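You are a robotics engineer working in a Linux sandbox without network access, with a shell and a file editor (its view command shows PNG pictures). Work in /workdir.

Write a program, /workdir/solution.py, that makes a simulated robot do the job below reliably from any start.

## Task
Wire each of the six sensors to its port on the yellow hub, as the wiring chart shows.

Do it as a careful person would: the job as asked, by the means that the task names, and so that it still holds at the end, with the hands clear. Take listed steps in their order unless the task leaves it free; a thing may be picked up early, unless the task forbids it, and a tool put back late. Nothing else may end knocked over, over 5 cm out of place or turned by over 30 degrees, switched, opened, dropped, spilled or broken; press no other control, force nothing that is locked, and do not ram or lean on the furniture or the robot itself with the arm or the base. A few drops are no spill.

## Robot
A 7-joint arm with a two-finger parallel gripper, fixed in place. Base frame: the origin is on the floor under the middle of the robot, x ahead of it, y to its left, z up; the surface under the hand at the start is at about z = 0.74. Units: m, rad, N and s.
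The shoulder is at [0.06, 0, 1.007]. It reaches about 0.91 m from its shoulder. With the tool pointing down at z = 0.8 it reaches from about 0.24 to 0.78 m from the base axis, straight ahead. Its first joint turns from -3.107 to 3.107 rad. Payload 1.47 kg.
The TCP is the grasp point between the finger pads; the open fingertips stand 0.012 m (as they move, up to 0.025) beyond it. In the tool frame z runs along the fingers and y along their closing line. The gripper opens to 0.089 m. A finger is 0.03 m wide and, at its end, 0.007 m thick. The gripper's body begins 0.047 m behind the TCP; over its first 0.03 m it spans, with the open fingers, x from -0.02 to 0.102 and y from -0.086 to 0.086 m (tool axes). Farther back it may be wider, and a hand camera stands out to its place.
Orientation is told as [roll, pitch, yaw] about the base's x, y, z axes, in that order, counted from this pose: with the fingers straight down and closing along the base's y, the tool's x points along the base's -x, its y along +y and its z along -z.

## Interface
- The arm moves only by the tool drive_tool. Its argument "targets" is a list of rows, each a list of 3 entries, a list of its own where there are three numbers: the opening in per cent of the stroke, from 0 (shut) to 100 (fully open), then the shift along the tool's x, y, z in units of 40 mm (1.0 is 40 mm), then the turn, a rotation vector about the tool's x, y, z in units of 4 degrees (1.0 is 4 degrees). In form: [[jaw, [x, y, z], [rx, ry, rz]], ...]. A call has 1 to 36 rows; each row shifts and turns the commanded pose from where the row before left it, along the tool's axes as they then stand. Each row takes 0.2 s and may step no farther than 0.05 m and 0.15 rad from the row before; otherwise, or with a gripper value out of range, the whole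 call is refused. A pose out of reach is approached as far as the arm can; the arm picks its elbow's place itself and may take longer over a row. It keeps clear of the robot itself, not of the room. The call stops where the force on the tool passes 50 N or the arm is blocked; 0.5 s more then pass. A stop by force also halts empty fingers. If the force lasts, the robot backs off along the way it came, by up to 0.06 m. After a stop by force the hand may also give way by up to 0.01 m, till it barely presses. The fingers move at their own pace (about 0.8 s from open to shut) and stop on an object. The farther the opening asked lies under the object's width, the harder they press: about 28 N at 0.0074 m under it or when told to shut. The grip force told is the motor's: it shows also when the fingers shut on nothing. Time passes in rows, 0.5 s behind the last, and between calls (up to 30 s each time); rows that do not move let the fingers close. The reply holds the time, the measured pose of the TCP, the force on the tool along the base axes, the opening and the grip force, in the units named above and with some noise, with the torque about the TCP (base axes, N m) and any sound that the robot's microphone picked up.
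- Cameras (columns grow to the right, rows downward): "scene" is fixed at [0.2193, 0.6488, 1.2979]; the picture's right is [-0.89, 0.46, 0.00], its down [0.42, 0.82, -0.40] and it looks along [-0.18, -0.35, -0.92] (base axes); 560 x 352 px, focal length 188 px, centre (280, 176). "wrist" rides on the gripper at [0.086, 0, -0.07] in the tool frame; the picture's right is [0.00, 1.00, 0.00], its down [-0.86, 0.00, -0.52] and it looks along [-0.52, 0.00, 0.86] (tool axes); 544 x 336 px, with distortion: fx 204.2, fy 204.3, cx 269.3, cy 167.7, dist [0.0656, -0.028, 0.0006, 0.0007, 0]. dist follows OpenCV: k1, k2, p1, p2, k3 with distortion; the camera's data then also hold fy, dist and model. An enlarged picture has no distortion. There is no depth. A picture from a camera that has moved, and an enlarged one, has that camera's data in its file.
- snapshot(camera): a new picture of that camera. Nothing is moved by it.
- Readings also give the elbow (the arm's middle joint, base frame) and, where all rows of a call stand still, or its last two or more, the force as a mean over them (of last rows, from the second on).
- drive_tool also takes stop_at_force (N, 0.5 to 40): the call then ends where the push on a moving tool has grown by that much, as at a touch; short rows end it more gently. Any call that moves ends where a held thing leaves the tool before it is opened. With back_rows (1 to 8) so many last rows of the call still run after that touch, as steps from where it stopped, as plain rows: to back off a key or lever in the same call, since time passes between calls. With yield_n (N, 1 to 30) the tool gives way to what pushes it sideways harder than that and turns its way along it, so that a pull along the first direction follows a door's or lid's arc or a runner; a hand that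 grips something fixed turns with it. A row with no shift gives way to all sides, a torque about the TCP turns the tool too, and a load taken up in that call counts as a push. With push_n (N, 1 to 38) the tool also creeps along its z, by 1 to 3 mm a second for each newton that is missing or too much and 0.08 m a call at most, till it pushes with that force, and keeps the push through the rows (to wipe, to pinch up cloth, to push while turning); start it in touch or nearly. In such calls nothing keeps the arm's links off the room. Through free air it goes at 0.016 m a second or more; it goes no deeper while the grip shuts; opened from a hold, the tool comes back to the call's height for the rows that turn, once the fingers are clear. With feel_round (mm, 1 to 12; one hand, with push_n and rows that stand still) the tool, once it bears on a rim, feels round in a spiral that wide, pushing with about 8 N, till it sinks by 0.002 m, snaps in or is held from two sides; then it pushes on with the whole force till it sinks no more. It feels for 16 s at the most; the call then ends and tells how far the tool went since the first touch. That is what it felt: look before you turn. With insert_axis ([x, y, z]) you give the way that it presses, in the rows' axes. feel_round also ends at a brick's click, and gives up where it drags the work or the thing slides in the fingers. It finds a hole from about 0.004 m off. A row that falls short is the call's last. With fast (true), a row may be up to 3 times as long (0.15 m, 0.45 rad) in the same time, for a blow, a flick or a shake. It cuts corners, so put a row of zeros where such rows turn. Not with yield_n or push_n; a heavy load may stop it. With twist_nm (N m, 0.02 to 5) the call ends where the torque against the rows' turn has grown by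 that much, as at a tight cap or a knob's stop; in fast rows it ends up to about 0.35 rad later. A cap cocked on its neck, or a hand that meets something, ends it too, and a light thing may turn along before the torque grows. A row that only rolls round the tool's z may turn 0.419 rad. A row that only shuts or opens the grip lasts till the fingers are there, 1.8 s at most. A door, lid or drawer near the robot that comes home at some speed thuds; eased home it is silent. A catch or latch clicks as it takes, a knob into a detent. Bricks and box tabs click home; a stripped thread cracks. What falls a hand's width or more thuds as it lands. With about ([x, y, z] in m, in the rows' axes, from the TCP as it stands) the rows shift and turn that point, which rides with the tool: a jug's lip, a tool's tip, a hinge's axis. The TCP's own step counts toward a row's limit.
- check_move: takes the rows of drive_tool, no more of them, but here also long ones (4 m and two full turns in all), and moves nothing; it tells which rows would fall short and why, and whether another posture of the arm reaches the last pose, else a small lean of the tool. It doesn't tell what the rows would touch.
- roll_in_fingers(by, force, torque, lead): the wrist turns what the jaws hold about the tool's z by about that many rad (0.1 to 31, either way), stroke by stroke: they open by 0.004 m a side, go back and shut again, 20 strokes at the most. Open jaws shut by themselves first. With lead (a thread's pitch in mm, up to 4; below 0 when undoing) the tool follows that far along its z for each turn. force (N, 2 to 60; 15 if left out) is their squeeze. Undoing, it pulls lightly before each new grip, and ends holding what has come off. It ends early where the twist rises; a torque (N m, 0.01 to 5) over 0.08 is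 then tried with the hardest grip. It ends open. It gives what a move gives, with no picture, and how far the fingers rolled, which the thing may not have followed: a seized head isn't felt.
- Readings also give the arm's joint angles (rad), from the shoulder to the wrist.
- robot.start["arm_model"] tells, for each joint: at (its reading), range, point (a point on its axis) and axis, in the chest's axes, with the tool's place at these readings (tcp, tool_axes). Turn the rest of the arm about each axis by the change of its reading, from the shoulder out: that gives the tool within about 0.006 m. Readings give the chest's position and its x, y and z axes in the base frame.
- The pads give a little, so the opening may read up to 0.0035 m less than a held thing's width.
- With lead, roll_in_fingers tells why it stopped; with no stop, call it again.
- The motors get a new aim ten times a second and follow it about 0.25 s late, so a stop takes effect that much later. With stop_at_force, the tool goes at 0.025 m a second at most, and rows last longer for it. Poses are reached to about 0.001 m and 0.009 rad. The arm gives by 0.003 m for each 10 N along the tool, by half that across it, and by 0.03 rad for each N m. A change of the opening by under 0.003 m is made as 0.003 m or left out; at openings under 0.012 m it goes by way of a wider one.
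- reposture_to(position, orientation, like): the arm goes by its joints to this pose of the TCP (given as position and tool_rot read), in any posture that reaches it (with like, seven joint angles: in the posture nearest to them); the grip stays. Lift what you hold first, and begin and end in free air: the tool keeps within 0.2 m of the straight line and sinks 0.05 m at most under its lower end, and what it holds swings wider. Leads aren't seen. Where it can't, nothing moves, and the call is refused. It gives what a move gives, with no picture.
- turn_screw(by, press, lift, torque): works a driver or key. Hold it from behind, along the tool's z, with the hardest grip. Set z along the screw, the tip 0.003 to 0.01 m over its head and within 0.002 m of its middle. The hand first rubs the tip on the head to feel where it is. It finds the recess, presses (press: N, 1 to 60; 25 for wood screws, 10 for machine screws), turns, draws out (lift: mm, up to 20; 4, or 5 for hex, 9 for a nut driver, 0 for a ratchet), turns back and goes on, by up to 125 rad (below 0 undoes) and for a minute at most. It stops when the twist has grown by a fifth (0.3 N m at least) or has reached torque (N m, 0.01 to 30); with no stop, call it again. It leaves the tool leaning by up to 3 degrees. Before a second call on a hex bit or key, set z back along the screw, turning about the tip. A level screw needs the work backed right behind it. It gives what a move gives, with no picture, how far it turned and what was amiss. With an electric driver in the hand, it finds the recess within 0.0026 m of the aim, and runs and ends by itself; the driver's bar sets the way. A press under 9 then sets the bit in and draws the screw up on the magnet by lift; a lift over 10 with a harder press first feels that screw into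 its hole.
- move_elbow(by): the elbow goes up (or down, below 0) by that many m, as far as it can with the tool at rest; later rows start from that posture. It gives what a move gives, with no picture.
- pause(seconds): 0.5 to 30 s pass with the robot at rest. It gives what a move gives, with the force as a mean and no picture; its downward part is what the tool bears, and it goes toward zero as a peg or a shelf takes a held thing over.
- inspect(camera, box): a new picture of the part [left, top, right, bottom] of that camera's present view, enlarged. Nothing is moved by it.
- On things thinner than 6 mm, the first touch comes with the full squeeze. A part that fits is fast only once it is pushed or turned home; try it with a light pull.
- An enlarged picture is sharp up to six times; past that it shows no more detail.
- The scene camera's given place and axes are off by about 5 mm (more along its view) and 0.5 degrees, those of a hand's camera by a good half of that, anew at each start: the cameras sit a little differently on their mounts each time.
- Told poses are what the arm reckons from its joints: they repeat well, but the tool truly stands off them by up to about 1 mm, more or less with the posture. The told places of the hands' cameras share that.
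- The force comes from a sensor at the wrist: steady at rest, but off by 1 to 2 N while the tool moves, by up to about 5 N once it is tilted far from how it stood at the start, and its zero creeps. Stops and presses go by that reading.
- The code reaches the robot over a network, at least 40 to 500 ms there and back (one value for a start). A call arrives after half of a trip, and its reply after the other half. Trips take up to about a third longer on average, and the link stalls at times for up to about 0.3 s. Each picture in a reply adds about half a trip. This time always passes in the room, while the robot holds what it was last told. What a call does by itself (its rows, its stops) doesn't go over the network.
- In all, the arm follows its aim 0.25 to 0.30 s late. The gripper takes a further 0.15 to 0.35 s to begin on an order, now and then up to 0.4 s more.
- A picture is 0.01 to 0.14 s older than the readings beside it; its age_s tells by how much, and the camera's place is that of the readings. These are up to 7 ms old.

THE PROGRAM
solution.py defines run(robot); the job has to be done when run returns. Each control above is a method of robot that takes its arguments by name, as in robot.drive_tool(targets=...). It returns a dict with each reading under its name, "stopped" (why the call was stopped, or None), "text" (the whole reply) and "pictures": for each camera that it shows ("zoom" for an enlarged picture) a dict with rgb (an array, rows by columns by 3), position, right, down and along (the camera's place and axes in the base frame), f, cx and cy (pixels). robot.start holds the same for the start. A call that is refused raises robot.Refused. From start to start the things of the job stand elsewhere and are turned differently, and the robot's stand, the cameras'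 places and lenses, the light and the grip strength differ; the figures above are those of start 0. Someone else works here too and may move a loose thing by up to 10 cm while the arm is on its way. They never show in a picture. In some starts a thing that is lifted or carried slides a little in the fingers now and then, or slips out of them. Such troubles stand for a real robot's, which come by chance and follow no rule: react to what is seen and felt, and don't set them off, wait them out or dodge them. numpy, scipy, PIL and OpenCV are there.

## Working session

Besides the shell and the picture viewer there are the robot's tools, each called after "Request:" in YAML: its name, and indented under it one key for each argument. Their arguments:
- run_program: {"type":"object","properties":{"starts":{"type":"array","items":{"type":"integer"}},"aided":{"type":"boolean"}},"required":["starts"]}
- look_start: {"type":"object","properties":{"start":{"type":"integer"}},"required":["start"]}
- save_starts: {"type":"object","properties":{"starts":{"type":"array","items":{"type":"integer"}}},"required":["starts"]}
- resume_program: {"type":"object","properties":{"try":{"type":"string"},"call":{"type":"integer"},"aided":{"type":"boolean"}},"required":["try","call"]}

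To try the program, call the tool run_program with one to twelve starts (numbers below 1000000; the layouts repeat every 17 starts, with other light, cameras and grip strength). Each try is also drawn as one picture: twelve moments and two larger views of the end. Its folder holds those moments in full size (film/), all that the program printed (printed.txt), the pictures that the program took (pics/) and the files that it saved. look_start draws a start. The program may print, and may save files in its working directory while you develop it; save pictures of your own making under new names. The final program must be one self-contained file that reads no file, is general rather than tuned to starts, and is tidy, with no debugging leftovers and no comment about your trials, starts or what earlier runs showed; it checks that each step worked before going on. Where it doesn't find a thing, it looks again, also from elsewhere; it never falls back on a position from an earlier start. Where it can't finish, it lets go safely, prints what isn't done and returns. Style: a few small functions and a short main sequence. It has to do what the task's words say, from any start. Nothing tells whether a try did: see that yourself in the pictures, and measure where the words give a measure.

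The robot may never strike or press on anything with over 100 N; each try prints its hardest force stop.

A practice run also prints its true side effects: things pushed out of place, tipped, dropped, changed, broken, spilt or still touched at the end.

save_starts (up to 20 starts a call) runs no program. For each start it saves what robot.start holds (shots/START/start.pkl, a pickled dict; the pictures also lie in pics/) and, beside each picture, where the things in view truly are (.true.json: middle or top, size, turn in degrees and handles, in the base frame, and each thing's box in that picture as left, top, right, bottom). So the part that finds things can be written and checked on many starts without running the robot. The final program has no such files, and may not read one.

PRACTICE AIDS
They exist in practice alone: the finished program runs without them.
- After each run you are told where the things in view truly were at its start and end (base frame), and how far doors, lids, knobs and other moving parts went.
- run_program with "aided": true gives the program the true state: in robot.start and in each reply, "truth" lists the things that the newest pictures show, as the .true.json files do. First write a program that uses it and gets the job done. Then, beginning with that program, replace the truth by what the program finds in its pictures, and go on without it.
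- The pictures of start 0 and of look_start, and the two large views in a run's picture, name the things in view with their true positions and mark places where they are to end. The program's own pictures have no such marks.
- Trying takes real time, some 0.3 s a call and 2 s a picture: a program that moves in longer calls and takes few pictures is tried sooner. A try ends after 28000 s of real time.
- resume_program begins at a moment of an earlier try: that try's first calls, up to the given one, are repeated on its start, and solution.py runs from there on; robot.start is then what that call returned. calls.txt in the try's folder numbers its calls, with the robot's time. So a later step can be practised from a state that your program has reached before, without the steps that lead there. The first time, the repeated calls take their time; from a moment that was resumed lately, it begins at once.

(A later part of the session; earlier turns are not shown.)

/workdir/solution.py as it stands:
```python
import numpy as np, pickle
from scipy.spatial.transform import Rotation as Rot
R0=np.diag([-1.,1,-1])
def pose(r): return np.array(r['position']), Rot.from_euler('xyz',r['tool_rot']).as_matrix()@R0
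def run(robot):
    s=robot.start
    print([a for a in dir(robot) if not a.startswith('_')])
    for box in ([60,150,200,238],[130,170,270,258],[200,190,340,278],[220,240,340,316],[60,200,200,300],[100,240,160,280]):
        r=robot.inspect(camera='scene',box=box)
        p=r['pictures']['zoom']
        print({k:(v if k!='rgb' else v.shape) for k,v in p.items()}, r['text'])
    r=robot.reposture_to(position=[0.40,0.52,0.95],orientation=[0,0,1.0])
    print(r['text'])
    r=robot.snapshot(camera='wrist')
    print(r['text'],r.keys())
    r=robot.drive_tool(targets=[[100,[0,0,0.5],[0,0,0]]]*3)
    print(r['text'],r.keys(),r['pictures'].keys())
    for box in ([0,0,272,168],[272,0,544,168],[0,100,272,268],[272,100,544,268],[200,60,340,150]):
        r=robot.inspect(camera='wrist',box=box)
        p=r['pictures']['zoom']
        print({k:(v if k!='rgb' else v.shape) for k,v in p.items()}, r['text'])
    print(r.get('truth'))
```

Request:
run_program:
  starts: [0]
  aided: true

```text
start 0: the program ran to its end; ended at 8 s after 14 calls; force stops 0; side effects: none; picture: runs/002_start0/film.png
truly, at the start (base frame, m): yellow sensor lead middle [0.243, 0.673, 0.77]; orange sensor plug middle [0.276, 0.726, 0.747], turned -86.0 degrees; orange sensor plug middle [0.171, 0.666, 0.746], turned 141.0 degrees; white sensor lead middle [0.253, 0.706, 0.791]; orange sensor plug middle [0.31, 0.605, 0.748], turned -123.0 degrees; orange sensor plug middle [0.238, 0.763, 0.746], turned 168.0 degrees; black sensor lead middle [0.538, 0.422, 0.761]; orange sensor plug middle [0.483, 0.426, 0.75], turned -132.0 degrees; orange sensor plug middle [0.547, 0.37, 0.749], turned 44.0 degrees; green sensor lead middle [0.684, 0.464, 0.751]; orange sensor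 plug middle [0.583, 0.482, 0.754], turned -119.0 degrees; orange sensor plug middle [0.618, 0.463, 0.747], turned 12.0 degrees; red sensor lead middle [0.65, 0.33, 0.759]; orange sensor plug middle [0.569, 0.395, 0.765], turned -45.0 degrees; purple sensor lead middle [0.685, 0.365, 0.756]; orange sensor plug middle [0.579, 0.351, 0.761], turned -119.0 degrees
truly, at the end (base frame, m): yellow sensor lead middle [0.243, 0.673, 0.77]; orange sensor plug middle [0.276, 0.726, 0.747], turned -86.0 degrees; orange sensor plug middle [0.171, 0.666, 0.746], turned 141.0 degrees; white sensor lead middle [0.253, 0.706, 0.791]; orange sensor plug middle [0.31, 0.605, 0.748], turned -123.0 degrees; orange sensor plug middle [0.238, 0.763, 0.746], turned 168.0 degrees; black sensor lead middle [0.538, 0.422, 0.761]; orange sensor plug middle [0.483, 0.426, 0.75], turned -132.0 degrees; orange sensor plug middle [0.547, 0.37, 0.749], turned 44.0 degrees; green sensor lead middle [0.684, 0.464, 0.751]; orange sensor plug middle [0.583, 0.482, 0.754], turned -119.0 degrees; orange sensor plug middle [0.618, 0.463, 0.747], turned 12.0 degrees; red sensor lead middle [0.65, 0.33, 0.759]; orange sensor plug middle [0.569, 0.395, 0.765], turned -45.0 degrees; purple sensor lead middle [0.685, 0.365, 0.756]; orange sensor plug middle [0.579, 0.351, 0.761], turned -119.0 degrees
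0.147, 0.688, 0.745], [0.148, 0.666, 0.743]], 'top_z': 0.81}, {'name': 'orange sensor plug', 'centre': [0.276, 0.726, 0.747], 'size': [0.014, 0.027, 0.042], 'yaw': -86.0, 'tilt': 90, 'foot_top_z': [0.739, 0.754]}, {'name': 'orange sensor plug', 'centre': [0.171, 0.666, 0.746], 'size': [0.014, 0.027, 0.042], 'yaw': 141.0, 'tilt': 90, 'foot_top_z': [0.737, 0.755]}, {'name': 'white sensor lead', 'centre': [0.253, 0.706, 0.791], 'corners': [[0.307, 0.627, 0.753], [0.19, 0.763, 0.755], [0.186, 0.762, 0.77], [0.305, 0.623, 0.752]], 'top_z': 0.822}, {'name': 'orange sensor plug', 'centre': [0.31, 0.605, 0.748], 'size': [0.014, 0.027, 0.042], 'yaw': -123.0, 'tilt': 90, 'foot_top_z': [0.738, 0.759]}, {'name': 'orange sensor plug', 'centre': [0.238, 0.763, 0.746], 'size': [0.014, 0.027, 0.042], 'yaw': 168.0, 'tilt': 90, 'foot_top_z': [0.737, 0.755]}, {'name': 'black sensor lead', 'centre': [0.538, 0.422, 0.761], 'corners': [[0.541, 0.347, 0.758], [0.592, 0.448, 0.751], [0.567, 0.473, 0.755], [0.462, 0.424, 0.757]], 'top_z': 0.771}, {'name': 'orange sensor plug', 'centre': [0.483, 0.426, 0.75], 'size': [0.014, 0.027, 0.042], 'yaw': -132.0, 'tilt': 90, 'foot_top_z': [0.738, 0.762]}, {'name': 'orange sensor plug', 'centre': [0.547, 0.37, 0.749], 'size': [0.014, 0.027, 0.042], 'yaw': 44.0, 'tilt': 90, 'foot_top_z': [0.738, 0.761]}, {'name': 'green sensor lead', 'centre': [0.684, 0.464, 0.751], 'corners': [[0.747, 0.446, 0.743], [0.749, 0.471, 0.746], [0.592, 0.467, 0.761], [0.592, 0.467, 0.761]], 'top_z': 0.761}, {'name': 'orange sensor plug', 'centre': [0.583, 0.482, 0.754], 'size': [0.014, 0.027, 0.042], 'yaw': -119.0, 'tilt': 48, 'foot_top_z': [0.733, 0.775]}, {'name': 'orange sensor plug', 'centre': [0.618, 0.463, 0.747], 'size': [0.014, 0.027, 0.042], 'yaw': 12.0, 'tilt': 90, 'foot_top_z':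 [0.739, 0.754]}, {'name': 'red sensor lead', 'centre': [0.65, 0.33, 0.759], 'corners': [[0.655, 0.224, 0.761], [0.616, 0.414, 0.757], [0.578, 0.404, 0.778], [0.638, 0.196, 0.754]], 'top_z': 0.779}, {'name': 'orange sensor plug', 'centre': [0.569, 0.395, 0.765], 'size': [0.014, 0.027, 0.042], 'yaw': -45.0, 'tilt': 0, 'foot_top_z': [0.743, 0.786]}, {'name': 'purple sensor lead', 'centre': [0.685, 0.365, 0.756], 'corners': [[0.687, 0.295, 0.779], [0.734, 0.403, 0.742], [0.699, 0.419, 0.742], [0.588, 0.354, 0.777]], 'top_z': 0.781}, {'name': 'orange sensor plug', 'centre': [0.579, 0.351, 0.761], 'size': [0.014, 0.027, 0.042], 'yaw': -119.0, 'tilt': 32, 'foot_top_z': [0.735, 0.786]}]
```

```bash
cd /workdir; ls -R runs/002_start0 | head -70; cut -c1-700 runs/002_start0/printed.txt | head -90; cat runs/002_start0/calls.txt
```

```text
runs/002_start0:
calls.txt
film
film.png
pics
printed.txt
solution.py

runs/002_start0/film:
00_0s.png
01_0s.png
02_0s.png
03_7s.png
04_7s.png
05_7s.png
06_7s.png
07_7s.png
08_7s.png
09_8s.png
10_8s.png
11_8s.png

runs/002_start0/pics:
000_scene.json
000_scene.png
000_wrist.json
000_wrist.png
001_zoom.json
001_zoom.png
002_zoom.json
002_zoom.png
003_zoom.json
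003_zoom.png
004_zoom.json
004_zoom.png
005_zoom.json
005_zoom.png
006_zoom.json
006_zoom.png
008_wrist.json
008_wrist.png
011_zoom.json
011_zoom.png
012_zoom.json
012_zoom.png
013_zoom.json
013_zoom.png
014_zoom.json
014_zoom.png
015_zoom.json
015_zoom.png
['Refused', 'start']
{'position': array([0.2193, 0.6488, 1.2979]), 'right': array([-0.8893,  0.4574,  0.    ]), 'down': array([ 0.4201,  0.8168, -0.3954]), 'along': array([-0.1808, -0.3516, -0.9185]), 'f': 750.7, 'cx': 880.0, 'cy': 104.0, 'age_s': 0.022, 'rgb': (352, 560, 3)} 4.00 times; it has an f, cx and cy of its own
{'position': array([0.2193, 0.6488, 1.2979]), 'right': array([-0.8893,  0.4574,  0.    ]), 'down': array([ 0.4201,  0.8168, -0.3954]), 'along': array([-0.1808, -0.3516, -0.9185]), 'f': 750.7, 'cx': 600.0, 'cy': 24.0, 'age_s': 0.041, 'rgb': (352, 560, 3)} 4.00 times; it has an f, cx and cy of its own
{'position': array([0.2193, 0.6488, 1.2979]), 'right': array([-0.8893,  0.4574,  0.    ]), 'down': array([ 0.4201,  0.8168, -0.3954]), 'along': array([-0.1808, -0.3516, -0.9185]), 'f': 750.7, 'cx': 320.0, 'cy': -56.0, 'age_s': 0.027, 'rgb': (352, 560, 3)} 4.00 times; it has an f, cx and cy of its own
{'position': array([0.2193, 0.6488, 1.2979]), 'right': array([-0.8893,  0.4574,  0.    ]), 'down': array([ 0.4201,  0.8168, -0.3954]), 'along': array([-0.1808, -0.3516, -0.9185]), 'f': 869.2, 'cx': 280.0, 'cy': -296.4, 'age_s': 0.016, 'rgb': (352, 560, 3)} 4.63 times; it has an f, cx and cy of its own
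{'position': array([0.2193, 0.6488, 1.2979]), 'right': array([-0.8893,  0.4574,  0.    ]), 'down': array([ 0.4201,  0.8168, -0.3954]), 'along': array([-0.1808, -0.3516, -0.9185]), 'f': 660.6, 'cx': 808.0, 'cy': -84.5, 'age_s': 0.035, 'rgb': (352, 560, 3)} 3.52 times; it has an f, cx and cy of its own
{'position': array([0.2193, 0.6488, 1.2979]), 'right': array([-0.8893,  0.4574,  0.    ]), 'down': array([ 0.4201,  0.8168, -0.3954]), 'along': array([-0.1808, -0.3516, -0.9185]), 'f': 1651.4, 'cx': 1600.0, 'cy': -563.2, 'age_s': 0.044, 'rgb': (352, 560, 3)} 8.80 times; it has an f, cx and cy of its own
t: 4.3
position: [0.3998, 0.5203, 0.9497]
tool_rot: [-0.002, -0.002, 1.002]
ft_force: [0.2, -0.6, -0.1]
moment: [0.1, 0.02, -0.01]
opening: 0.0889
grip_force: 0.2
joint angles: [0.431, 0.693, 0.841, 1.332, -0.513, 1.335, -2.871]
elbow: [0.238, 0.1251, 1.21]
chest position: [-0.0002, -0.0001, 1.007]
chest axes: [[1.0, 0.0, 0.0], [0.0, 1.0, 0.0], [0.0, 0.0, 1.0]]
taken dict_keys(['stopped', 'text', 'taken', 'truth', 'pictures'])
t: 6.6
position: [0.4004, 0.5199, 0.8899]
tool_rot: [-0.002, -0.003, 1.002]
ft_force: [0.0, 0.0, -0.2]
moment: [0.0, 0.0, 0.0]
opening: 0.0889
grip_force: 0.0
joint angles: [0.421, 0.74, 0.813, 1.438, -0.555, 1.199, -2.84]
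elbow: [0.249, 0.1259, 1.1989]
joints allow a turn about the tool's z of: [6.283, -0.349]
chest position: [-0.0002, -0.0001, 1.007]
chest axes: [[1.0, 0.0, 0.0], [0.0, 1.0, 0.0], [0.0, 0.0, 1.0]] dict_keys(['stopped', 'text', 't', 'position', 'tool_rot', 'ft_force', 'moment', 'opening', 'grip_force', 'joint angles', 'elbow', "joints allow a turn about the tool's z of", 'chest position', 'chest axes', 'truth', 'pictures']) dict_keys([])
{'position': array([0.3543, 0.4472, 0.9591]), 'right': array([-0.8417,  0.5399, -0.0016]), 'down': array([0.4605, 0.7196, 0.5197]), 'along': array([ 0.2817,  0.4367, -0.8544]), 'f': 398.9, 'cx': 535.9, 'cy': 332.1, 'age_s': 0.044, 'rgb': (333, 544, 3)} 1.95 times; it has an f, cx and cy of its own
{'position': array([0.3543, 0.4472, 0.9591]), 'right': array([-0.8417,  0.5398, -0.0015]), 'down': array([0.4605, 0.7196, 0.5197]), 'along': array([ 0.2816,  0.4367, -0.8544]), 'f': 398.2, 'cx': -1.9, 'cy': 332.1, 'age_s': 0.043, 'rgb': (333, 544, 3)} 1.95 times; it has an f, cx and cy of its own
{'position': array([0.3543, 0.4472, 0.959 ]), 'right': array([-0.8417,  0.5398, -0.0015]), 'down': array([0.4605, 0.7197, 0.5196]), 'along': array([ 0.2816,  0.4366, -0.8544]), 'f': 409.2, 'cx': 533.3, 'cy': 134.7, 'age_s': 0.019, 'rgb': (333, 544, 3)} 2.00 times; it has an f, cx and cy of its own
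{'position': array([0.3543, 0.4472, 0.959 ]), 'right': array([-0.8418,  0.5398, -0.0015]), 'down': array([0.4605, 0.7197, 0.5196]), 'along': array([ 0.2816,  0.4366, -0.8545]), 'f': 409.2, 'cx': 0.6, 'cy': 134.7, 'age_s': 0.042, 'rgb': (333, 544, 3)} 2.00 times; it has an f, cx and cy of its own
{'position': array([0.3543, 0.4472, 0.9591]), 'right': array([-0.8417,  0.5398, -0.0015]), 'down': array([0.4605, 0.7197, 0.5196]), 'along': array([ 0.2816,  0.4366, -0.8544]), 'f': 768.1, 'cx': 269.6, 'cy': 398.9, 'age_s': 0.017, 'rgb': (333, 544, 3)} 3.76 times; it has an f, cx and cy of its own
[{'name': 'yellow sensor lead', 'centre': [0.243, 0.673, 0.77], 'corners': [[0.316, 0.655, 0.767], [0.29, 0.715, 0.746], [0.147, 0.688, 0.745], [0.148, 0.666, 0.743]], 'top_z': 0.81}, {'name': 'orange sensor plug', 'centre': [0.276, 0.726, 0.747], 'size': [0.014, 0.027, 0.042], 'yaw': -86.0, 'tilt': 90, 'foot_top_z': [0.739, 0.754]}, {'name': 'orange sensor plug', 'centre': [0.171, 0.666, 0.746], 'size': [0.014, 0.027, 0.042], 'yaw': 141.0, 'tilt': 90, 'foot_top_z': [0.737, 0.755]}, {'name': 'white sensor lead', 'centre': [0.253, 0.706, 0.791], 'corners': [[0.307, 0.627, 0.753], [0.19, 0.763, 0.755], [0.186, 0.762, 0.77], [0.305, 0.623, 0.752]], 'top_z': 0.822}, {'name': 'orange sensor plug'
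1 0.1 s inspect
2 0.3 s inspect
3 0.5 s inspect
4 0.7 s inspect
5 0.9 s inspect
6 1.1 s inspect
7 4.3 s reposture_to
8 4.4 s snapshot
9 6.6 s drive_tool
10 6.7 s inspect
11 6.9 s inspect
12 7.1 s inspect
13 7.3 s inspect
14 7.5 s inspect
```

```bash
cd /workdir; cat > mont.py <<'E'
import sys,cv2,numpy as np
def mont(files,out,cols=3,scale=1.0,labels=None):
    ims=[cv2.imread(f) if isinstance(f,str) else f for f in files]
    h=max(i.shape[0] for i in ims);w=max(i.shape[1] for i in ims)
    res=[]
    for k,i in enumerate(ims):
        c=np.zeros((h,w,3),np.uint8);c[:i.shape[0],:i.shape[1]]=i
        if scale!=1: c=cv2.resize(c,None,fx=scale,fy=scale,interpolation=cv2.INTER_CUBIC if scale>1 else cv2.INTER_AREA)
        lab=labels[k] if labels else (files[k].split('/')[-1][:-4] if isinstance(files[k],str) else str(k))
        cv2.putText(c,lab,(3,14),0,0.45,(0,255,255),1)
        res.append(c)
    while len(res)%cols: res.append(res[0]*0)
    cv2.imwrite(out,np.vstack([np.hstack(res[i:i+cols]) for i in range(0,len(res),cols)]))
if __name__=='__main__':
    mont(sys.argv[4:],sys.argv[1],int(sys.argv[2]),float(sys.argv[3]))
E
P=runs/002_start0/pics; python3 mont.py v/a.png 3 1 $P/00[1-6]_zoom.png $P/008_wrist.png $P/01?_zoom.png
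```

```text
(no output)
```

View /workdir/v/a.png

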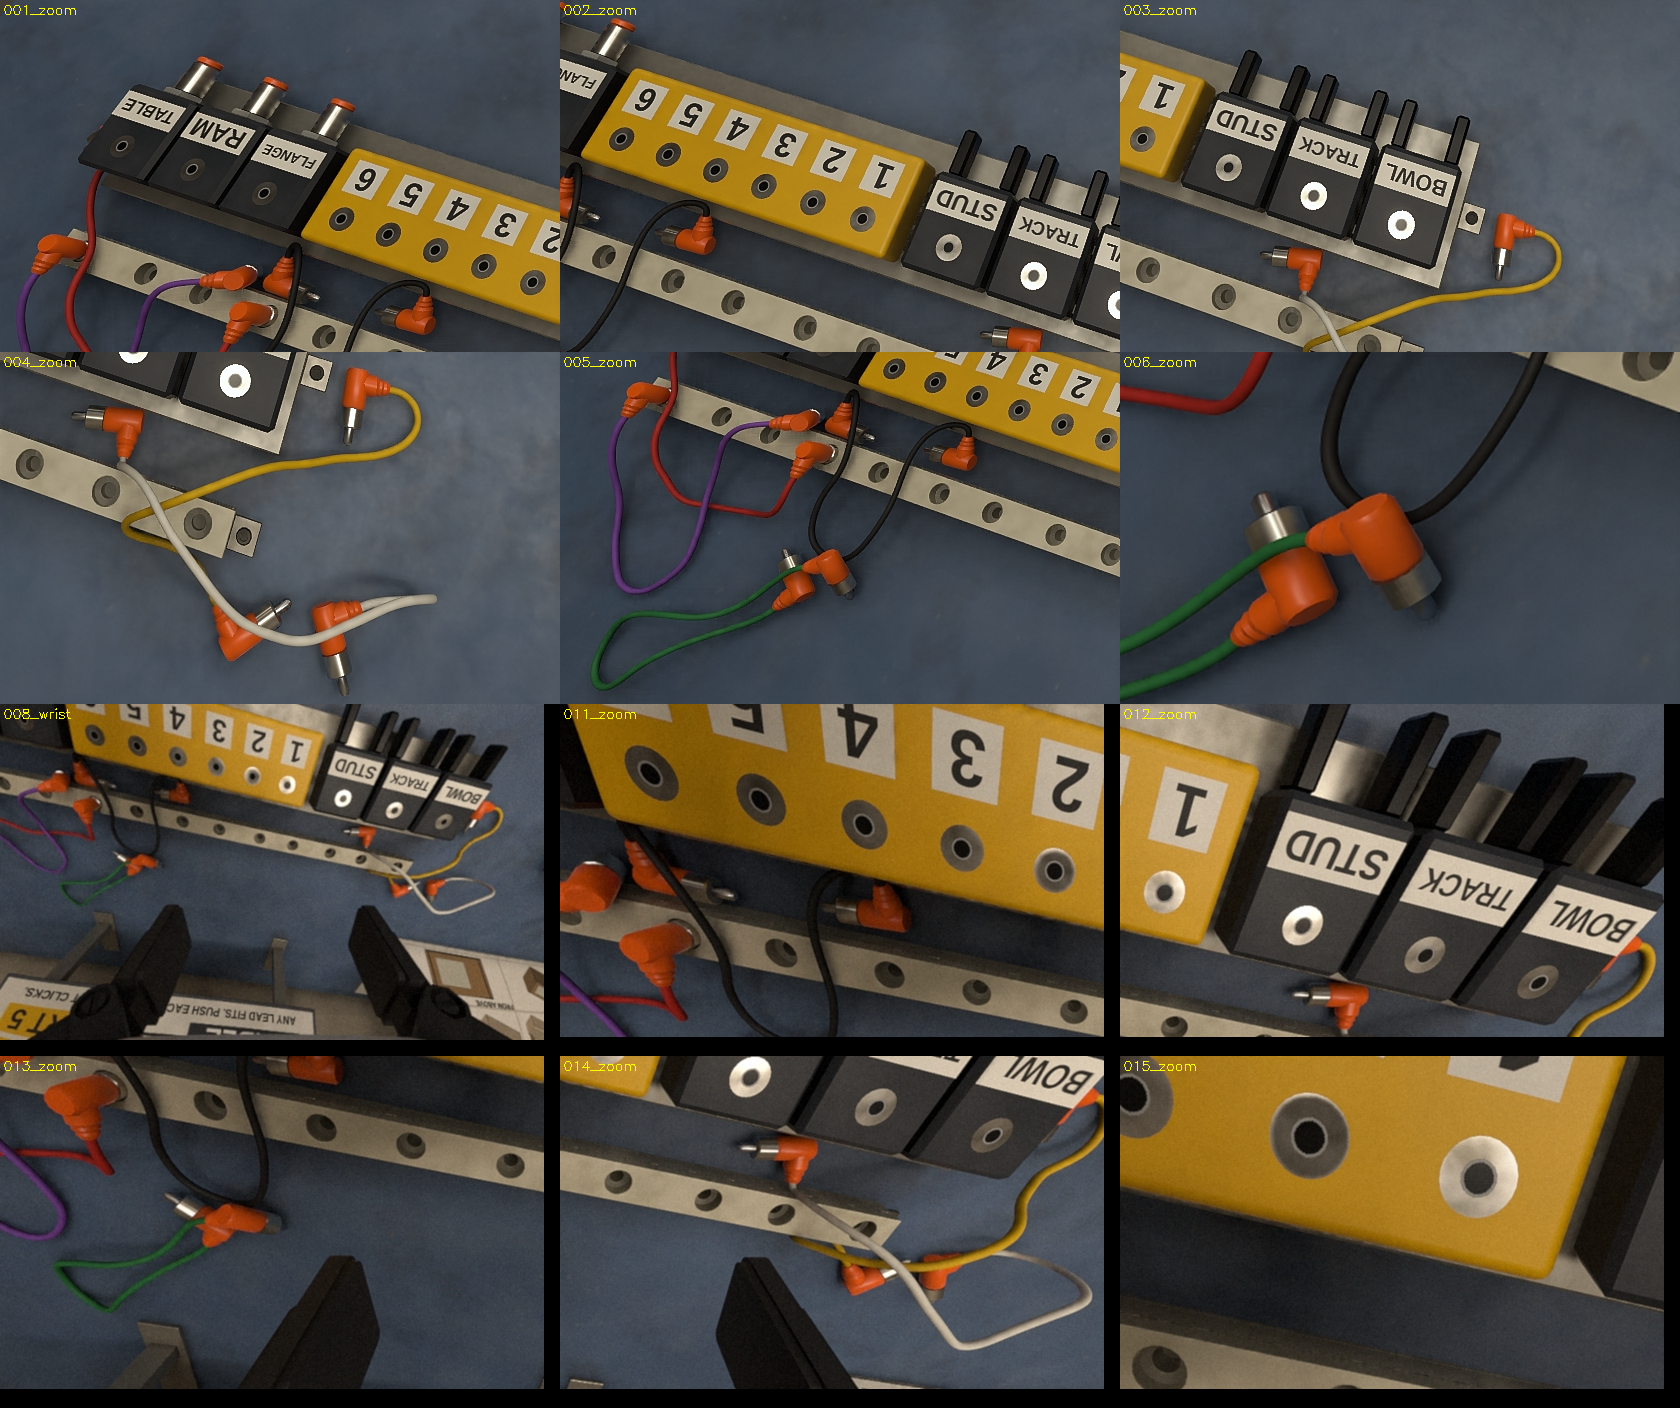

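```bash
cd /workdir; mkdir -p dev; cat > dev/base.py <<'E'
import numpy as np, pickle, time, cv2
from scipy.spatial.transform import Rotation as Rot
np.set_printoptions(precision=4,suppress=True,linewidth=150)
DOWN=np.diag([-1.,1,-1])
def unit(v): v=np.asarray(v,float); return v/np.linalg.norm(v)
def rot(v): return Rot.from_rotvec(v).as_matrix()
def rotvec(R): return Rot.from_matrix(R).as_rotvec()
def rz(a): return rot([0,0,a])
class Arm:
    def __init__(s,robot):
        s.robot=robot; s.take(robot.start); s.jaw=min(100,s.last['opening']/0.089*100); s.log=[]
    def take(s,r):
        s.last=r; s.p=np.array(r['position']); s.R=Rot.from_euler('xyz',r['tool_rot']).as_matrix()@DOWN
        return r
    def rows(s,poses,step=0.04,turn=0.14):
        out=[];p,R=s.p,s.R
        for p1,R1 in poses:
            w=rotvec(R.T@R1); n=int(max(1,np.ceil(np.linalg.norm(p1-p)/step),np.ceil(np.linalg.norm(w)/turn)))
            for k in range(n):
                Rk=R@rot(w*k/n)
                out.append([s.jaw,(Rk.T@(p1-p)/n/0.04).tolist(),(w/n/np.radians(4)).tolist()])
            p,R=p1,R1
        return out
    def go(s,p=None,R=None,step=0.04,**kw):
        p=s.p if p is None else np.array(p,float); R=s.R if R is None else R
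        rows=s.rows([(p,R)],step)
        for i in range(0,len(rows),36):
            r=s.take(s.robot.drive_tool(targets=rows[i:i+36],**kw))
            if r['stopped']: print('STOP',r['stopped']); break
        return r
    def grip(s,w):
        s.jaw=float(np.clip(w/0.089*100,0,100))
        return s.take(s.robot.drive_tool(targets=[[s.jaw,[0,0,0],[0,0,0]]]))
    def repost(s,p,R,**kw):
        return s.take(s.robot.reposture_to(position=list(map(float,p)),orientation=Rot.from_matrix(R@DOWN).as_euler('xyz').tolist(),**kw))
    def keep(s,r,cam,tag):
        pic=r['pictures'][cam]; s.log.append(dict(pic=pic,p=s.p,R=s.R,tag=tag,truth=r.get('truth'),opening=s.last['opening'],q=s.last['joint angles'])); return pic
    def snap(s,cam='wrist',tag=''): return s.keep(s.robot.snapshot(camera=cam),cam,tag)
    def zoom(s,box,cam='wrist',tag=''): return s.keep(s.robot.inspect(camera=cam,box=[float(b) for b in box]),'zoom',tag)
    def zoom_at(s,P,k=4,cam='wrist',tag=''):
        if cam=='scene':
            c=s.robot.start['pictures']['scene'] if 'scene' in s.robot.start['pictures'] else SCENE; W,H=560,352
            d=np.array(P)-c['position']; z=d@c['along']; u=c['cx']+c['f']*(d@c['right'])/z; v=c['cy']+c['f']*(d@c['down'])/z
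        else:
            d=s.R.T@(np.array(P)-s.p)-[0.086,0,-0.07]; W,H=544,336
            z=d@[-.517,0,.856]; x=d[1]/z; y=d@[-.856,0,-.517]/z; r2=x*x+y*y; g=1+.0656*r2-.028*r2*r2
            u=269.3+204.2*x*g; v=167.7+204.2*y*g
        w,h=W/k/2,H/k/2; u=np.clip(u,w,W-w); v=np.clip(v,h,H-h)
        return s.zoom([u-w,v-h,u+w,v+h],cam,tag)
    def save(s): pickle.dump(s.log,open('log.pkl','wb'))
def aim(P,dist,yaw,pitch=0.0):
    """tool pose whose camera looks at P; pitch 0 = tool vertical"""
    R=rz(yaw)@DOWN@rot([0,pitch,0])
    al=R@np.array([-.517,0,.856]); return np.array(P)-al*dist-R@np.array([0.086,0,-0.07]),R
E
cat > dev/e1.py <<'E'
def run(robot):
    t0=time.time()
    a=Arm(robot)
    print(a.last['text'])
    # start 8: rail across x
    for y in (0.25,0.1,-0.05):
        for yaw,pitch in ((0,0.54),(0,0),(1.2,0),(-1.2,0)):
            p,R=aim([0.58,y,0.79],0.25,yaw,pitch)
            a.go(p,R); a.snap(); a.zoom_at([0.58,y,0.79],2)
            print(time.time()-t0,a.last['t'],a.p-p,rotvec(a.R@R.T),a.last['joint angles'])
    a.go([0.5,0.1,1.0],rz(0)@DOWN)
    for w in (0.089,0.04,0.02,0.0):
        r=a.grip(w); print(w,r['opening'],r['t']); a.snap(); a.zoom_at(a.p,3,'scene')
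    print(time.time()-t0)
    a.save()
E
cat dev/base.py dev/e1.py > solution.py
```

```text
(no output)
```

Request:
run_program:
  starts: [8]
  aided: true

```text
start 8: the program ran to its end; ended at 43 s after 49 calls; force stops 0; side effects: none; picture: runs/003_start8/film.png
truly, at the start (base frame, m): yellow sensor lead middle [0.596, 0.361, 0.747]; orange sensor plug middle [0.6, 0.501, 0.747], turned -171.0 degrees; orange sensor plug middle [0.6, 0.217, 0.749], turned 177.0 degrees; white sensor lead middle [0.677, 0.227, 0.755]; orange sensor plug middle [0.595, 0.104, 0.759], turned -132.0 degrees; orange sensor plug middle [0.723, 0.353, 0.746], turned 0.0 degrees; black sensor lead middle [0.759, 0.158, 0.753]; orange sensor plug middle [0.706, 0.202, 0.747], turned -165.0 degrees; orange sensor plug middle [0.699, 0.116, 0.749], turned -114.0 degrees; green sensor lead middle [0.718, 0.071, 0.761]; orange sensor plug middle [0.706, 0.154, 0.746], turned 4.0 degrees; orange sensor plug middle [0.67, -0.032, 0.747], turned -164.0 degrees; red sensor lead middle [0.638, -0.084, 0.762]; orange sensor plug middle [0.632, 0.026, 0.765], turned -90.0 degrees; orange sensor plug middle [0.598, -0.188, 0.748], turned -40.0 degrees; purple sensor lead middle [0.65, -0.134, 0.762]
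truly, at the end (base frame, m): yellow sensor lead middle [0.596, 0.361, 0.747]; orange sensor plug middle [0.6, 0.501, 0.747], turned -171.0 degrees; orange sensor plug middle [0.6, 0.217, 0.749], turned 177.0 degrees; white sensor lead middle [0.677, 0.227, 0.755]; orange sensor plug middle [0.595, 0.104, 0.759], turned -132.0 degrees; orange sensor plug middle [0.723, 0.353, 0.746], turned 0.0 degrees; black sensor lead middle [0.759, 0.158, 0.753]; orange sensor plug middle [0.706, 0.202, 0.747], turned -165.0 degrees; orange sensor plug middle [0.699, 0.116, 0.749], turned -114.0 degrees; green sensor lead middle [0.718, 0.071, 0.761]; orange sensor plug middle [0.706, 0.154, 0.746], turned 4.0 degrees; orange sensor plug middle [0.67, -0.032, 0.747], turned -164.0 degrees; red sensor lead middle [0.638, -0.084, 0.762]; orange sensor plug middle [0.632, 0.026, 0.765], turned -90.0 degrees; orange sensor plug middle [0.598, -0.188, 0.748], turned -40.0 degrees; purple sensor lead middle [0.65, -0.134, 0.762]
t: 0.0
position: [0.3623, 0.2882, 1.0933]
tool_rot: [0.002, 0.0, -0.005]
ft_force: [0.0, 0.0, 0.0]
moment: [0.0, 0.0, 0.0]
opening: 0.0889
grip_force: 0.1
joint angles: [0.716, -0.204, 0.04, 1.897, 0.01, 1.447, -2.382]
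elbow: [0.052, -0.0039, 1.3051]
chest position: [-0.0001, 0.0, 1.0071]
chest axes: [[1.0, -0.0004, 0.0], [0.0004, 1.0, 0.0], [0.0, 0.0, 1.0]]
2.1371402740478516 2.4 [-0.0315  0.0042  0.0182] [ 0.0001 -0.067   0.002 ] [0.368, 1.072, 0.002, 0.422, 0.187, 2.086, -2.716]
3.7787251472473145 4.1 [-0.001   0.0006 -0.0002] [ 0.     0.004 -0.005] [0.429, 0.255, 0.059, 1.817, -0.016, 1.073, -2.641]
6.058197736740112 7.5 [-0.0027  0.0053  0.    ] [ 0.0014 -0.0017 -0.123 ] [-0.536, 1.546, 1.995, 1.676, -1.499, 1.99, -3.06]
8.496273517608643 11.7 [-0.0005 -0.0002  0.0002] [-0.0054  0.0001 -0.006 ] [-0.337, 1.463, 1.92, 1.503, -1.484, 1.929, -0.733]
10.91704273223877 15.4 [-0.0004  0.0046  0.0008] [-0.0046 -0.0179 -0.0275] [-0.019, 1.309, 1.712, 0.311, -1.4, 2.349, -2.693]
12.449853420257568 17.6 [ 0.0004 -0.0006 -0.0008] [0.    0.    0.005] [-0.913, 1.517, 1.979, 1.913, -1.372, 1.936, -2.098]
14.17432713508606 19.9 [-0.0076  0.0095  0.0001] [ 0.001   0.0017 -0.3   ] [-0.834, 1.717, 2.136, 1.852, -1.56, 2.152, -3.063]
16.592061281204224 23.9 [ 0.0003  0.0013 -0.0001] [-0.003  -0.0033 -0.004 ] [-0.667, 1.667, 2.1, 1.765, -1.571, 2.108, -0.866]
18.685004234313965 27.4 [ 0.001  -0.0014  0.0005] [0. 0. 0.] [-0.264, 1.328, 1.827, 0.368, -1.635, 2.424, -2.981]
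20.167237997055054 29.1 [-0.0007 -0.0002 -0.0007] [0.    0.003 0.   ] [-1.173, 1.658, 2.08, 1.937, -1.463, 2.08, -2.37]
21.839141845703125 31.0 [-0.0141  0.0188 -0.0008] [ 0.0027  0.0069 -0.577 ] [-1.077, 1.799, 2.208, 1.871, -1.62, 2.241, -3.06]
24.237951517105103 34.6 [-0.0002  0.0006 -0.0008] [-0.0026  0.0011 -0.001 ] [-0.976, 1.726, 2.143, 1.841, -1.58, 2.166, -1.124]
0.089 0.0889 37.9
0.04 0.0396 39.8
0.02 0.0194 41.3
0.0 0.0 42.6
30.06427764892578
```

```bash
cd /workdir; ls runs/*; tail -20 runs/003*/printed.txt
```

```text
runs/002_start0:
calls.txt
film
film.png
pics
printed.txt
solution.py

runs/003_start8:
calls.txt
film
film.png
log.pkl
pics
printed.txt
solution.py
elbow: [0.052, -0.0039, 1.3051]
chest position: [-0.0001, 0.0, 1.0071]
chest axes: [[1.0, -0.0004, 0.0], [0.0004, 1.0, 0.0], [0.0, 0.0, 1.0]]
2.1371402740478516 2.4 [-0.0315  0.0042  0.0182] [ 0.0001 -0.067   0.002 ] [0.368, 1.072, 0.002, 0.422, 0.187, 2.086, -2.716]
3.7787251472473145 4.1 [-0.001   0.0006 -0.0002] [ 0.     0.004 -0.005] [0.429, 0.255, 0.059, 1.817, -0.016, 1.073, -2.641]
6.058197736740112 7.5 [-0.0027  0.0053  0.    ] [ 0.0014 -0.0017 -0.123 ] [-0.536, 1.546, 1.995, 1.676, -1.499, 1.99, -3.06]
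8.496273517608643 11.7 [-0.0005 -0.0002  0.0002] [-0.0054  0.0001 -0.006 ] [-0.337, 1.463, 1.92, 1.503, -1.484, 1.929, -0.733]
10.91704273223877 15.4 [-0.0004  0.0046  0.0008] [-0.0046 -0.0179 -0.0275] [-0.019, 1.309, 1.712, 0.311, -1.4, 2.349, -2.693]
12.449853420257568 17.6 [ 0.0004 -0.0006 -0.0008] [0.    0.    0.005] [-0.913, 1.517, 1.979, 1.913, -1.372, 1.936, -2.098]
14.17432713508606 19.9 [-0.0076  0.0095  0.0001] [ 0.001   0.0017 -0.3   ] [-0.834, 1.717, 2.136, 1.852, -1.56, 2.152, -3.063]
16.592061281204224 23.9 [ 0.0003  0.0013 -0.0001] [-0.003  -0.0033 -0.004 ] [-0.667, 1.667, 2.1, 1.765, -1.571, 2.108, -0.866]
18.685004234313965 27.4 [ 0.001  -0.0014  0.0005] [0. 0. 0.] [-0.264, 1.328, 1.827, 0.368, -1.635, 2.424, -2.981]
20.167237997055054 29.1 [-0.0007 -0.0002 -0.0007] [0.    0.003 0.   ] [-1.173, 1.658, 2.08, 1.937, -1.463, 2.08, -2.37]
21.839141845703125 31.0 [-0.0141  0.0188 -0.0008] [ 0.0027  0.0069 -0.577 ] [-1.077, 1.799, 2.208, 1.871, -1.62, 2.241, -3.06]
24.237951517105103 34.6 [-0.0002  0.0006 -0.0008] [-0.0026  0.0011 -0.001 ] [-0.976, 1.726, 2.143, 1.841, -1.58, 2.166, -1.124]
0.089 0.0889 37.9
0.04 0.0396 39.8
0.02 0.0194 41.3
0.0 0.0 42.6
30.06427764892578
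```

```bash
cd /workdir; P=runs/003_start8/pics; ls $P/*.png | wc -l; python3 mont.py v/a.png 3 1 $(ls $P/*.png | sed -n 3,14p);  python3 mont.py v/b.png 3 1 $(ls $P/*.png | sed -n 23,34p)
```

```text
34
```

View /workdir/v/a.png

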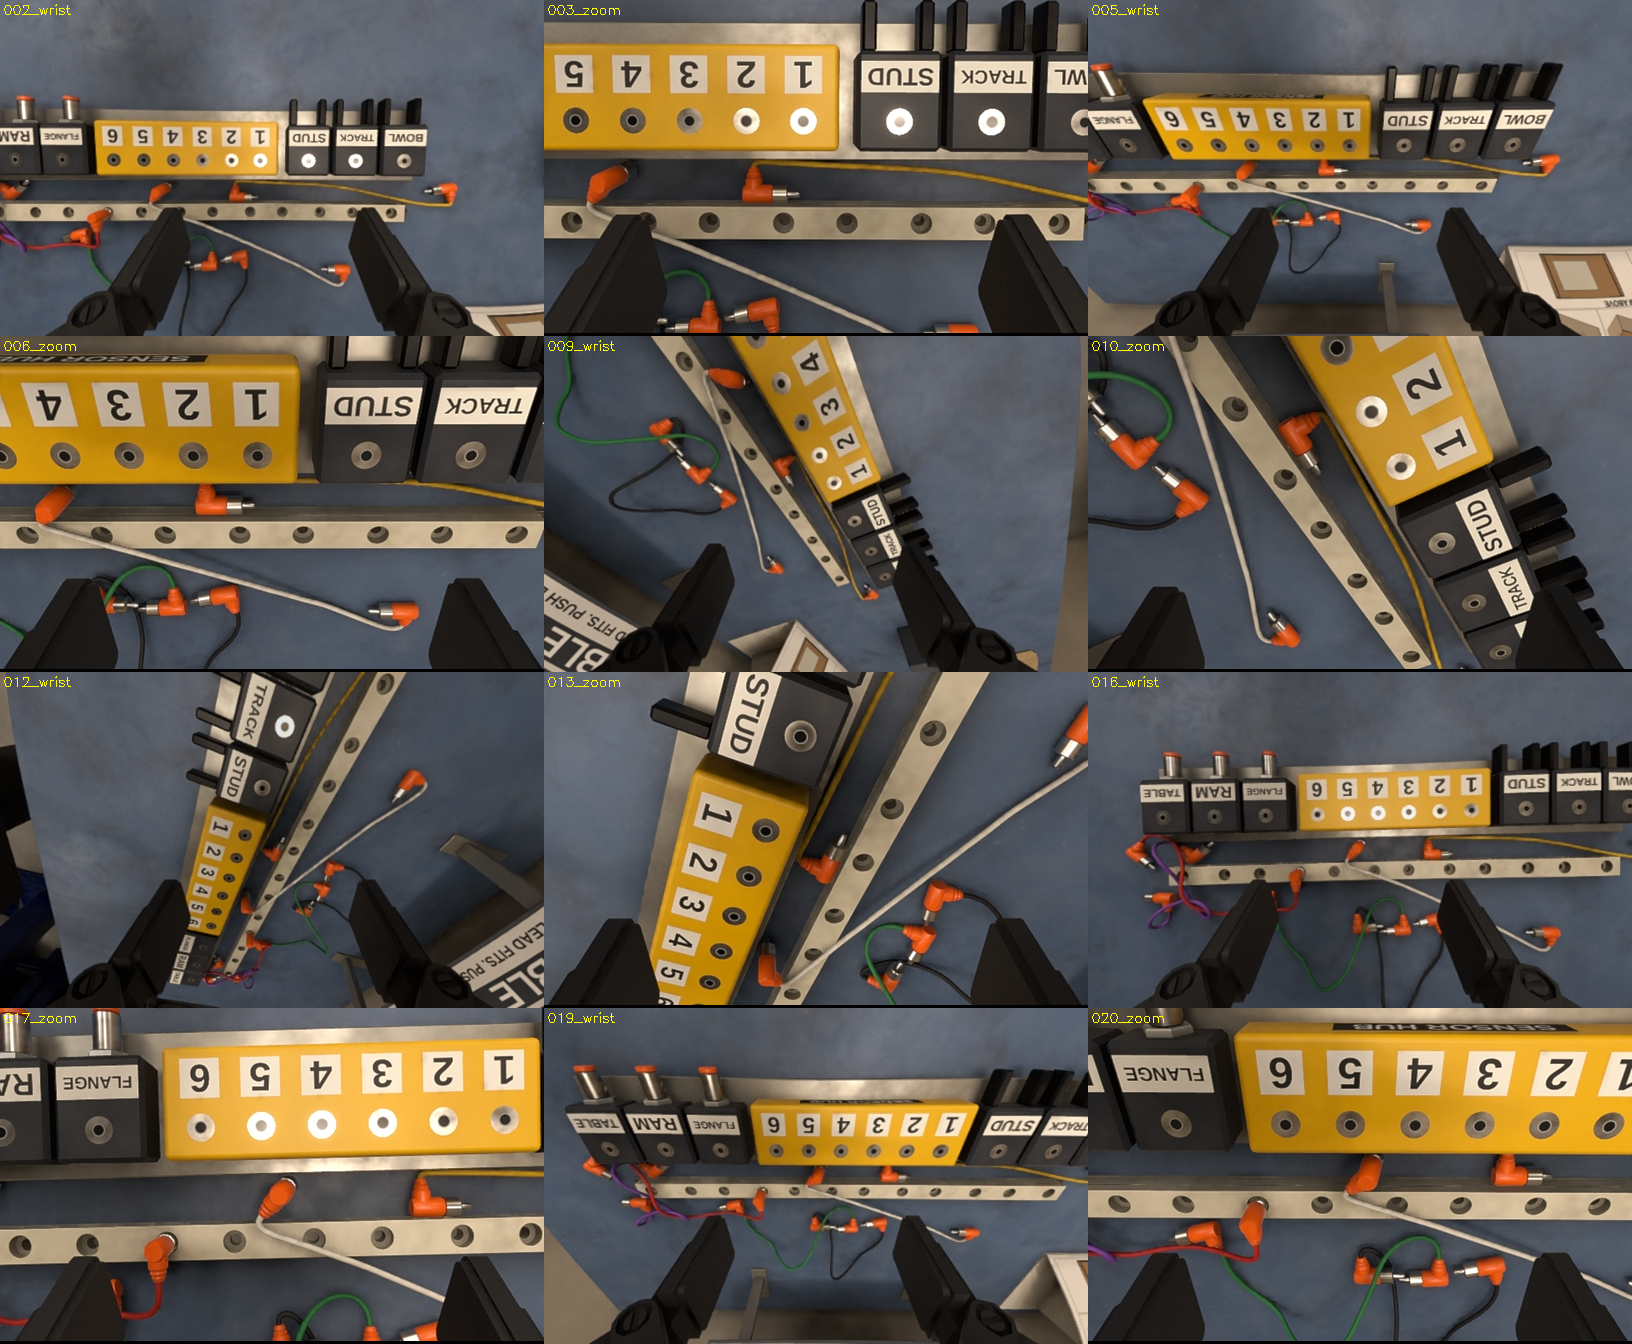

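View /workdir/v/b.png

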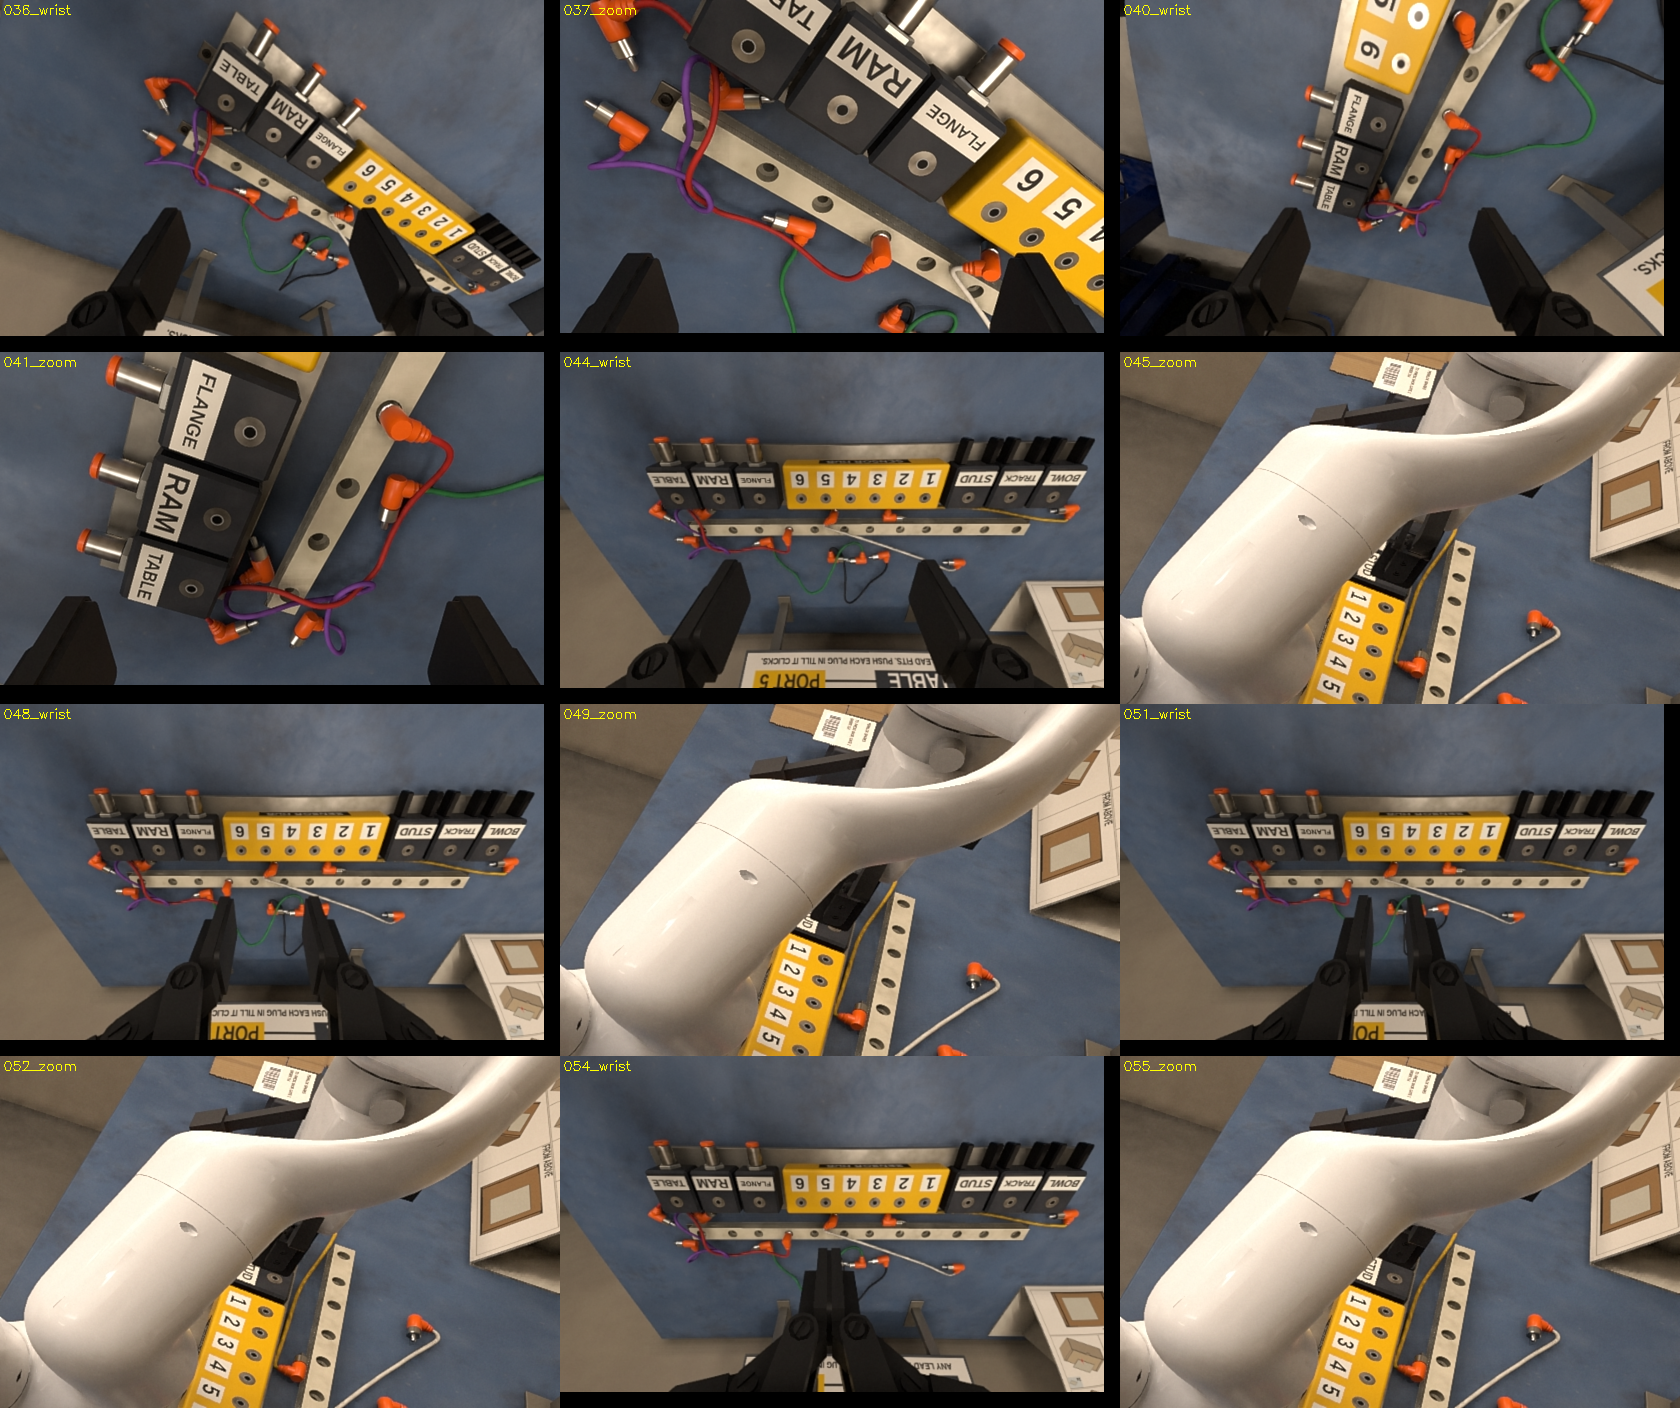

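```bash
cd /workdir; cat > dev/off.py <<'E'
import pickle,numpy as np,cv2,sys
sys.path.insert(0,'/workdir')
from mont import mont
from scipy.spatial.transform import Rotation as Rot
from scipy.optimize import least_squares
np.set_printoptions(precision=4,suppress=True,linewidth=170)
def axes(c):
    M=np.array([c['right'],c['down'],c['along']]);u,_,v=np.linalg.svd(M);return u@v
def proj(c,P):
    d=(np.asarray(P)-c['position'])@axes(c).T
    x,y=d[...,0]/d[...,2],d[...,1]/d[...,2]
    if 'dist' in c:
        k1,k2,p1,p2,k3=c['dist'];r2=x*x+y*y;g=1+k1*r2+k2*r2*r2+k3*r2**3
        x,y=x*g+2*p1*x*y+p2*(r2+2*x*x),y*g+p1*(r2+2*y*y)+2*p2*x*y
    return np.stack([c['cx']+c['f']*x,c['cy']+c.get('fy',c['f'])*y],-1)
def ray(c,uv):
    d=np.array([(uv[0]-c['cx'])/c['f'],(uv[1]-c['cy'])/c['f'],1])@axes(c);return d/np.linalg.norm(d)
def tri(obs):
    A=0;b=0
    for c,uv in obs:
        d=ray(c,uv);M=np.eye(3)-np.outer(d,d);A=A+M;b=b+M@c['position']
    P=np.linalg.solve(A,b);return P,[np.linalg.norm(proj(c,P)-uv) for c,uv in obs]
def rect(c,x0,x1,y0,y1,z,res):
    ys,xs=np.meshgrid(np.arange(y0,y1,res),np.arange(x0,x1,res))
    uv=proj(c,np.stack([xs,ys,xs*0+z],-1)).astype(np.float32)
    return cv2.remap(c['rgb'][:,:,::-1].copy(),uv[...,0],uv[...,1],cv2.INTER_CUBIC)
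E
cat > /tmp/m1.py <<'E'
exec(open('/workdir/dev/off.py').read())
L=pickle.load(open('runs/003_start8/log.pkl','rb'))
Z=[l['pic'] for l in L[1:24:2]]
# port 1
print(tri([(Z[0],(803-544,121)),(Z[1],(257,455-336)),(Z[2],(1401-1088,467-336)),(Z[3],(765-544,831-672)),(Z[4],(505,1119-1008)),(Z[5],(1609-1088,1126-1008))]))
print('p2',tri([(Z[0],(746-544,121)),(Z[1],(193,455-336)),(Z[2],(1371-1088,412-336)),(Z[3],(748-544,876-672)),(Z[4],(443,1121-1008)),(Z[5],(1544-1088,1126-1008))]))
print('stud',tri([(Z[0],(899-544,121)),(Z[1],(366,456-336)),(Z[2],(1441-1088,543-336)),(Z[3],(800-544,736-672))]))
print('hole',tri([(Z[0],(846-544,223)),(Z[1],(302,535-336)),(Z[2],(1320-1088,530-336)),(Z[3],(891-544,808-672))]))
E
python3 /tmp/m1.py
```

```text
(array([0.5496, 0.2427, 0.7873]), [np.float64(0.7799738324577972), np.float64(1.9044860361577802), np.float64(2.1229590757230308), np.float64(0.6364361842237323), np.float64(2.5129415493334495), np.float64(2.4181567125284382)])
p2 (array([0.5497, 0.2054, 0.7867]), [np.float64(0.7815908401392073), np.float64(1.736405341353492), np.float64(2.1699963433077185), np.float64(0.9319389712861887), np.float64(1.8178324249628368), np.float64(2.200025805688619)])
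stud (array([0.5503, 0.3054, 0.7856]), [np.float64(0.8697835695370756), np.float64(2.2048172157631587), np.float64(1.2662452035237195), np.float64(1.1526243827553357)])
hole (array([0.6263, 0.2727, 0.7589]), [np.float64(0.46958125600832185), np.float64(1.9571013630584033), np.float64(0.33924991421986767), np.float64(1.8546991699021422)])
```

```bash
cd /workdir; cat > /tmp/m1.py <<'E'
exec(open('/workdir/dev/off.py').read())
L=pickle.load(open('runs/003_start8/log.pkl','rb'))
Z=[l['pic'] for l in L]
out=[]
for i,z in ((0,.787),(8,.787),(16,.787),(8,.76)):
    im=rect(Z[i],0.46,0.68,-0.25,0.53,z,0.0005)
    for y in np.arange(-0.25,0.53,0.05):
        cv2.line(im,(int((y+.25)/.0005),0),(int((y+.25)/.0005),12),(0,255,0),1);cv2.putText(im,'%.2f'%y,(int((y+.25)/.0005),25),0,.4,(0,255,0))
    for x in np.arange(0.46,0.68,0.02):
        cv2.line(im,(0,int((x-.46)/.0005)),(12,int((x-.46)/.0005)),(0,255,0),1);cv2.putText(im,'%.2f'%x,(14,int((x-.46)/.0005)),0,.4,(0,255,0))
    out.append(im)
cv2.imwrite('v/a.png',np.vstack(out))
E
python3 /tmp/m1.py
```

```text
(no output)
```

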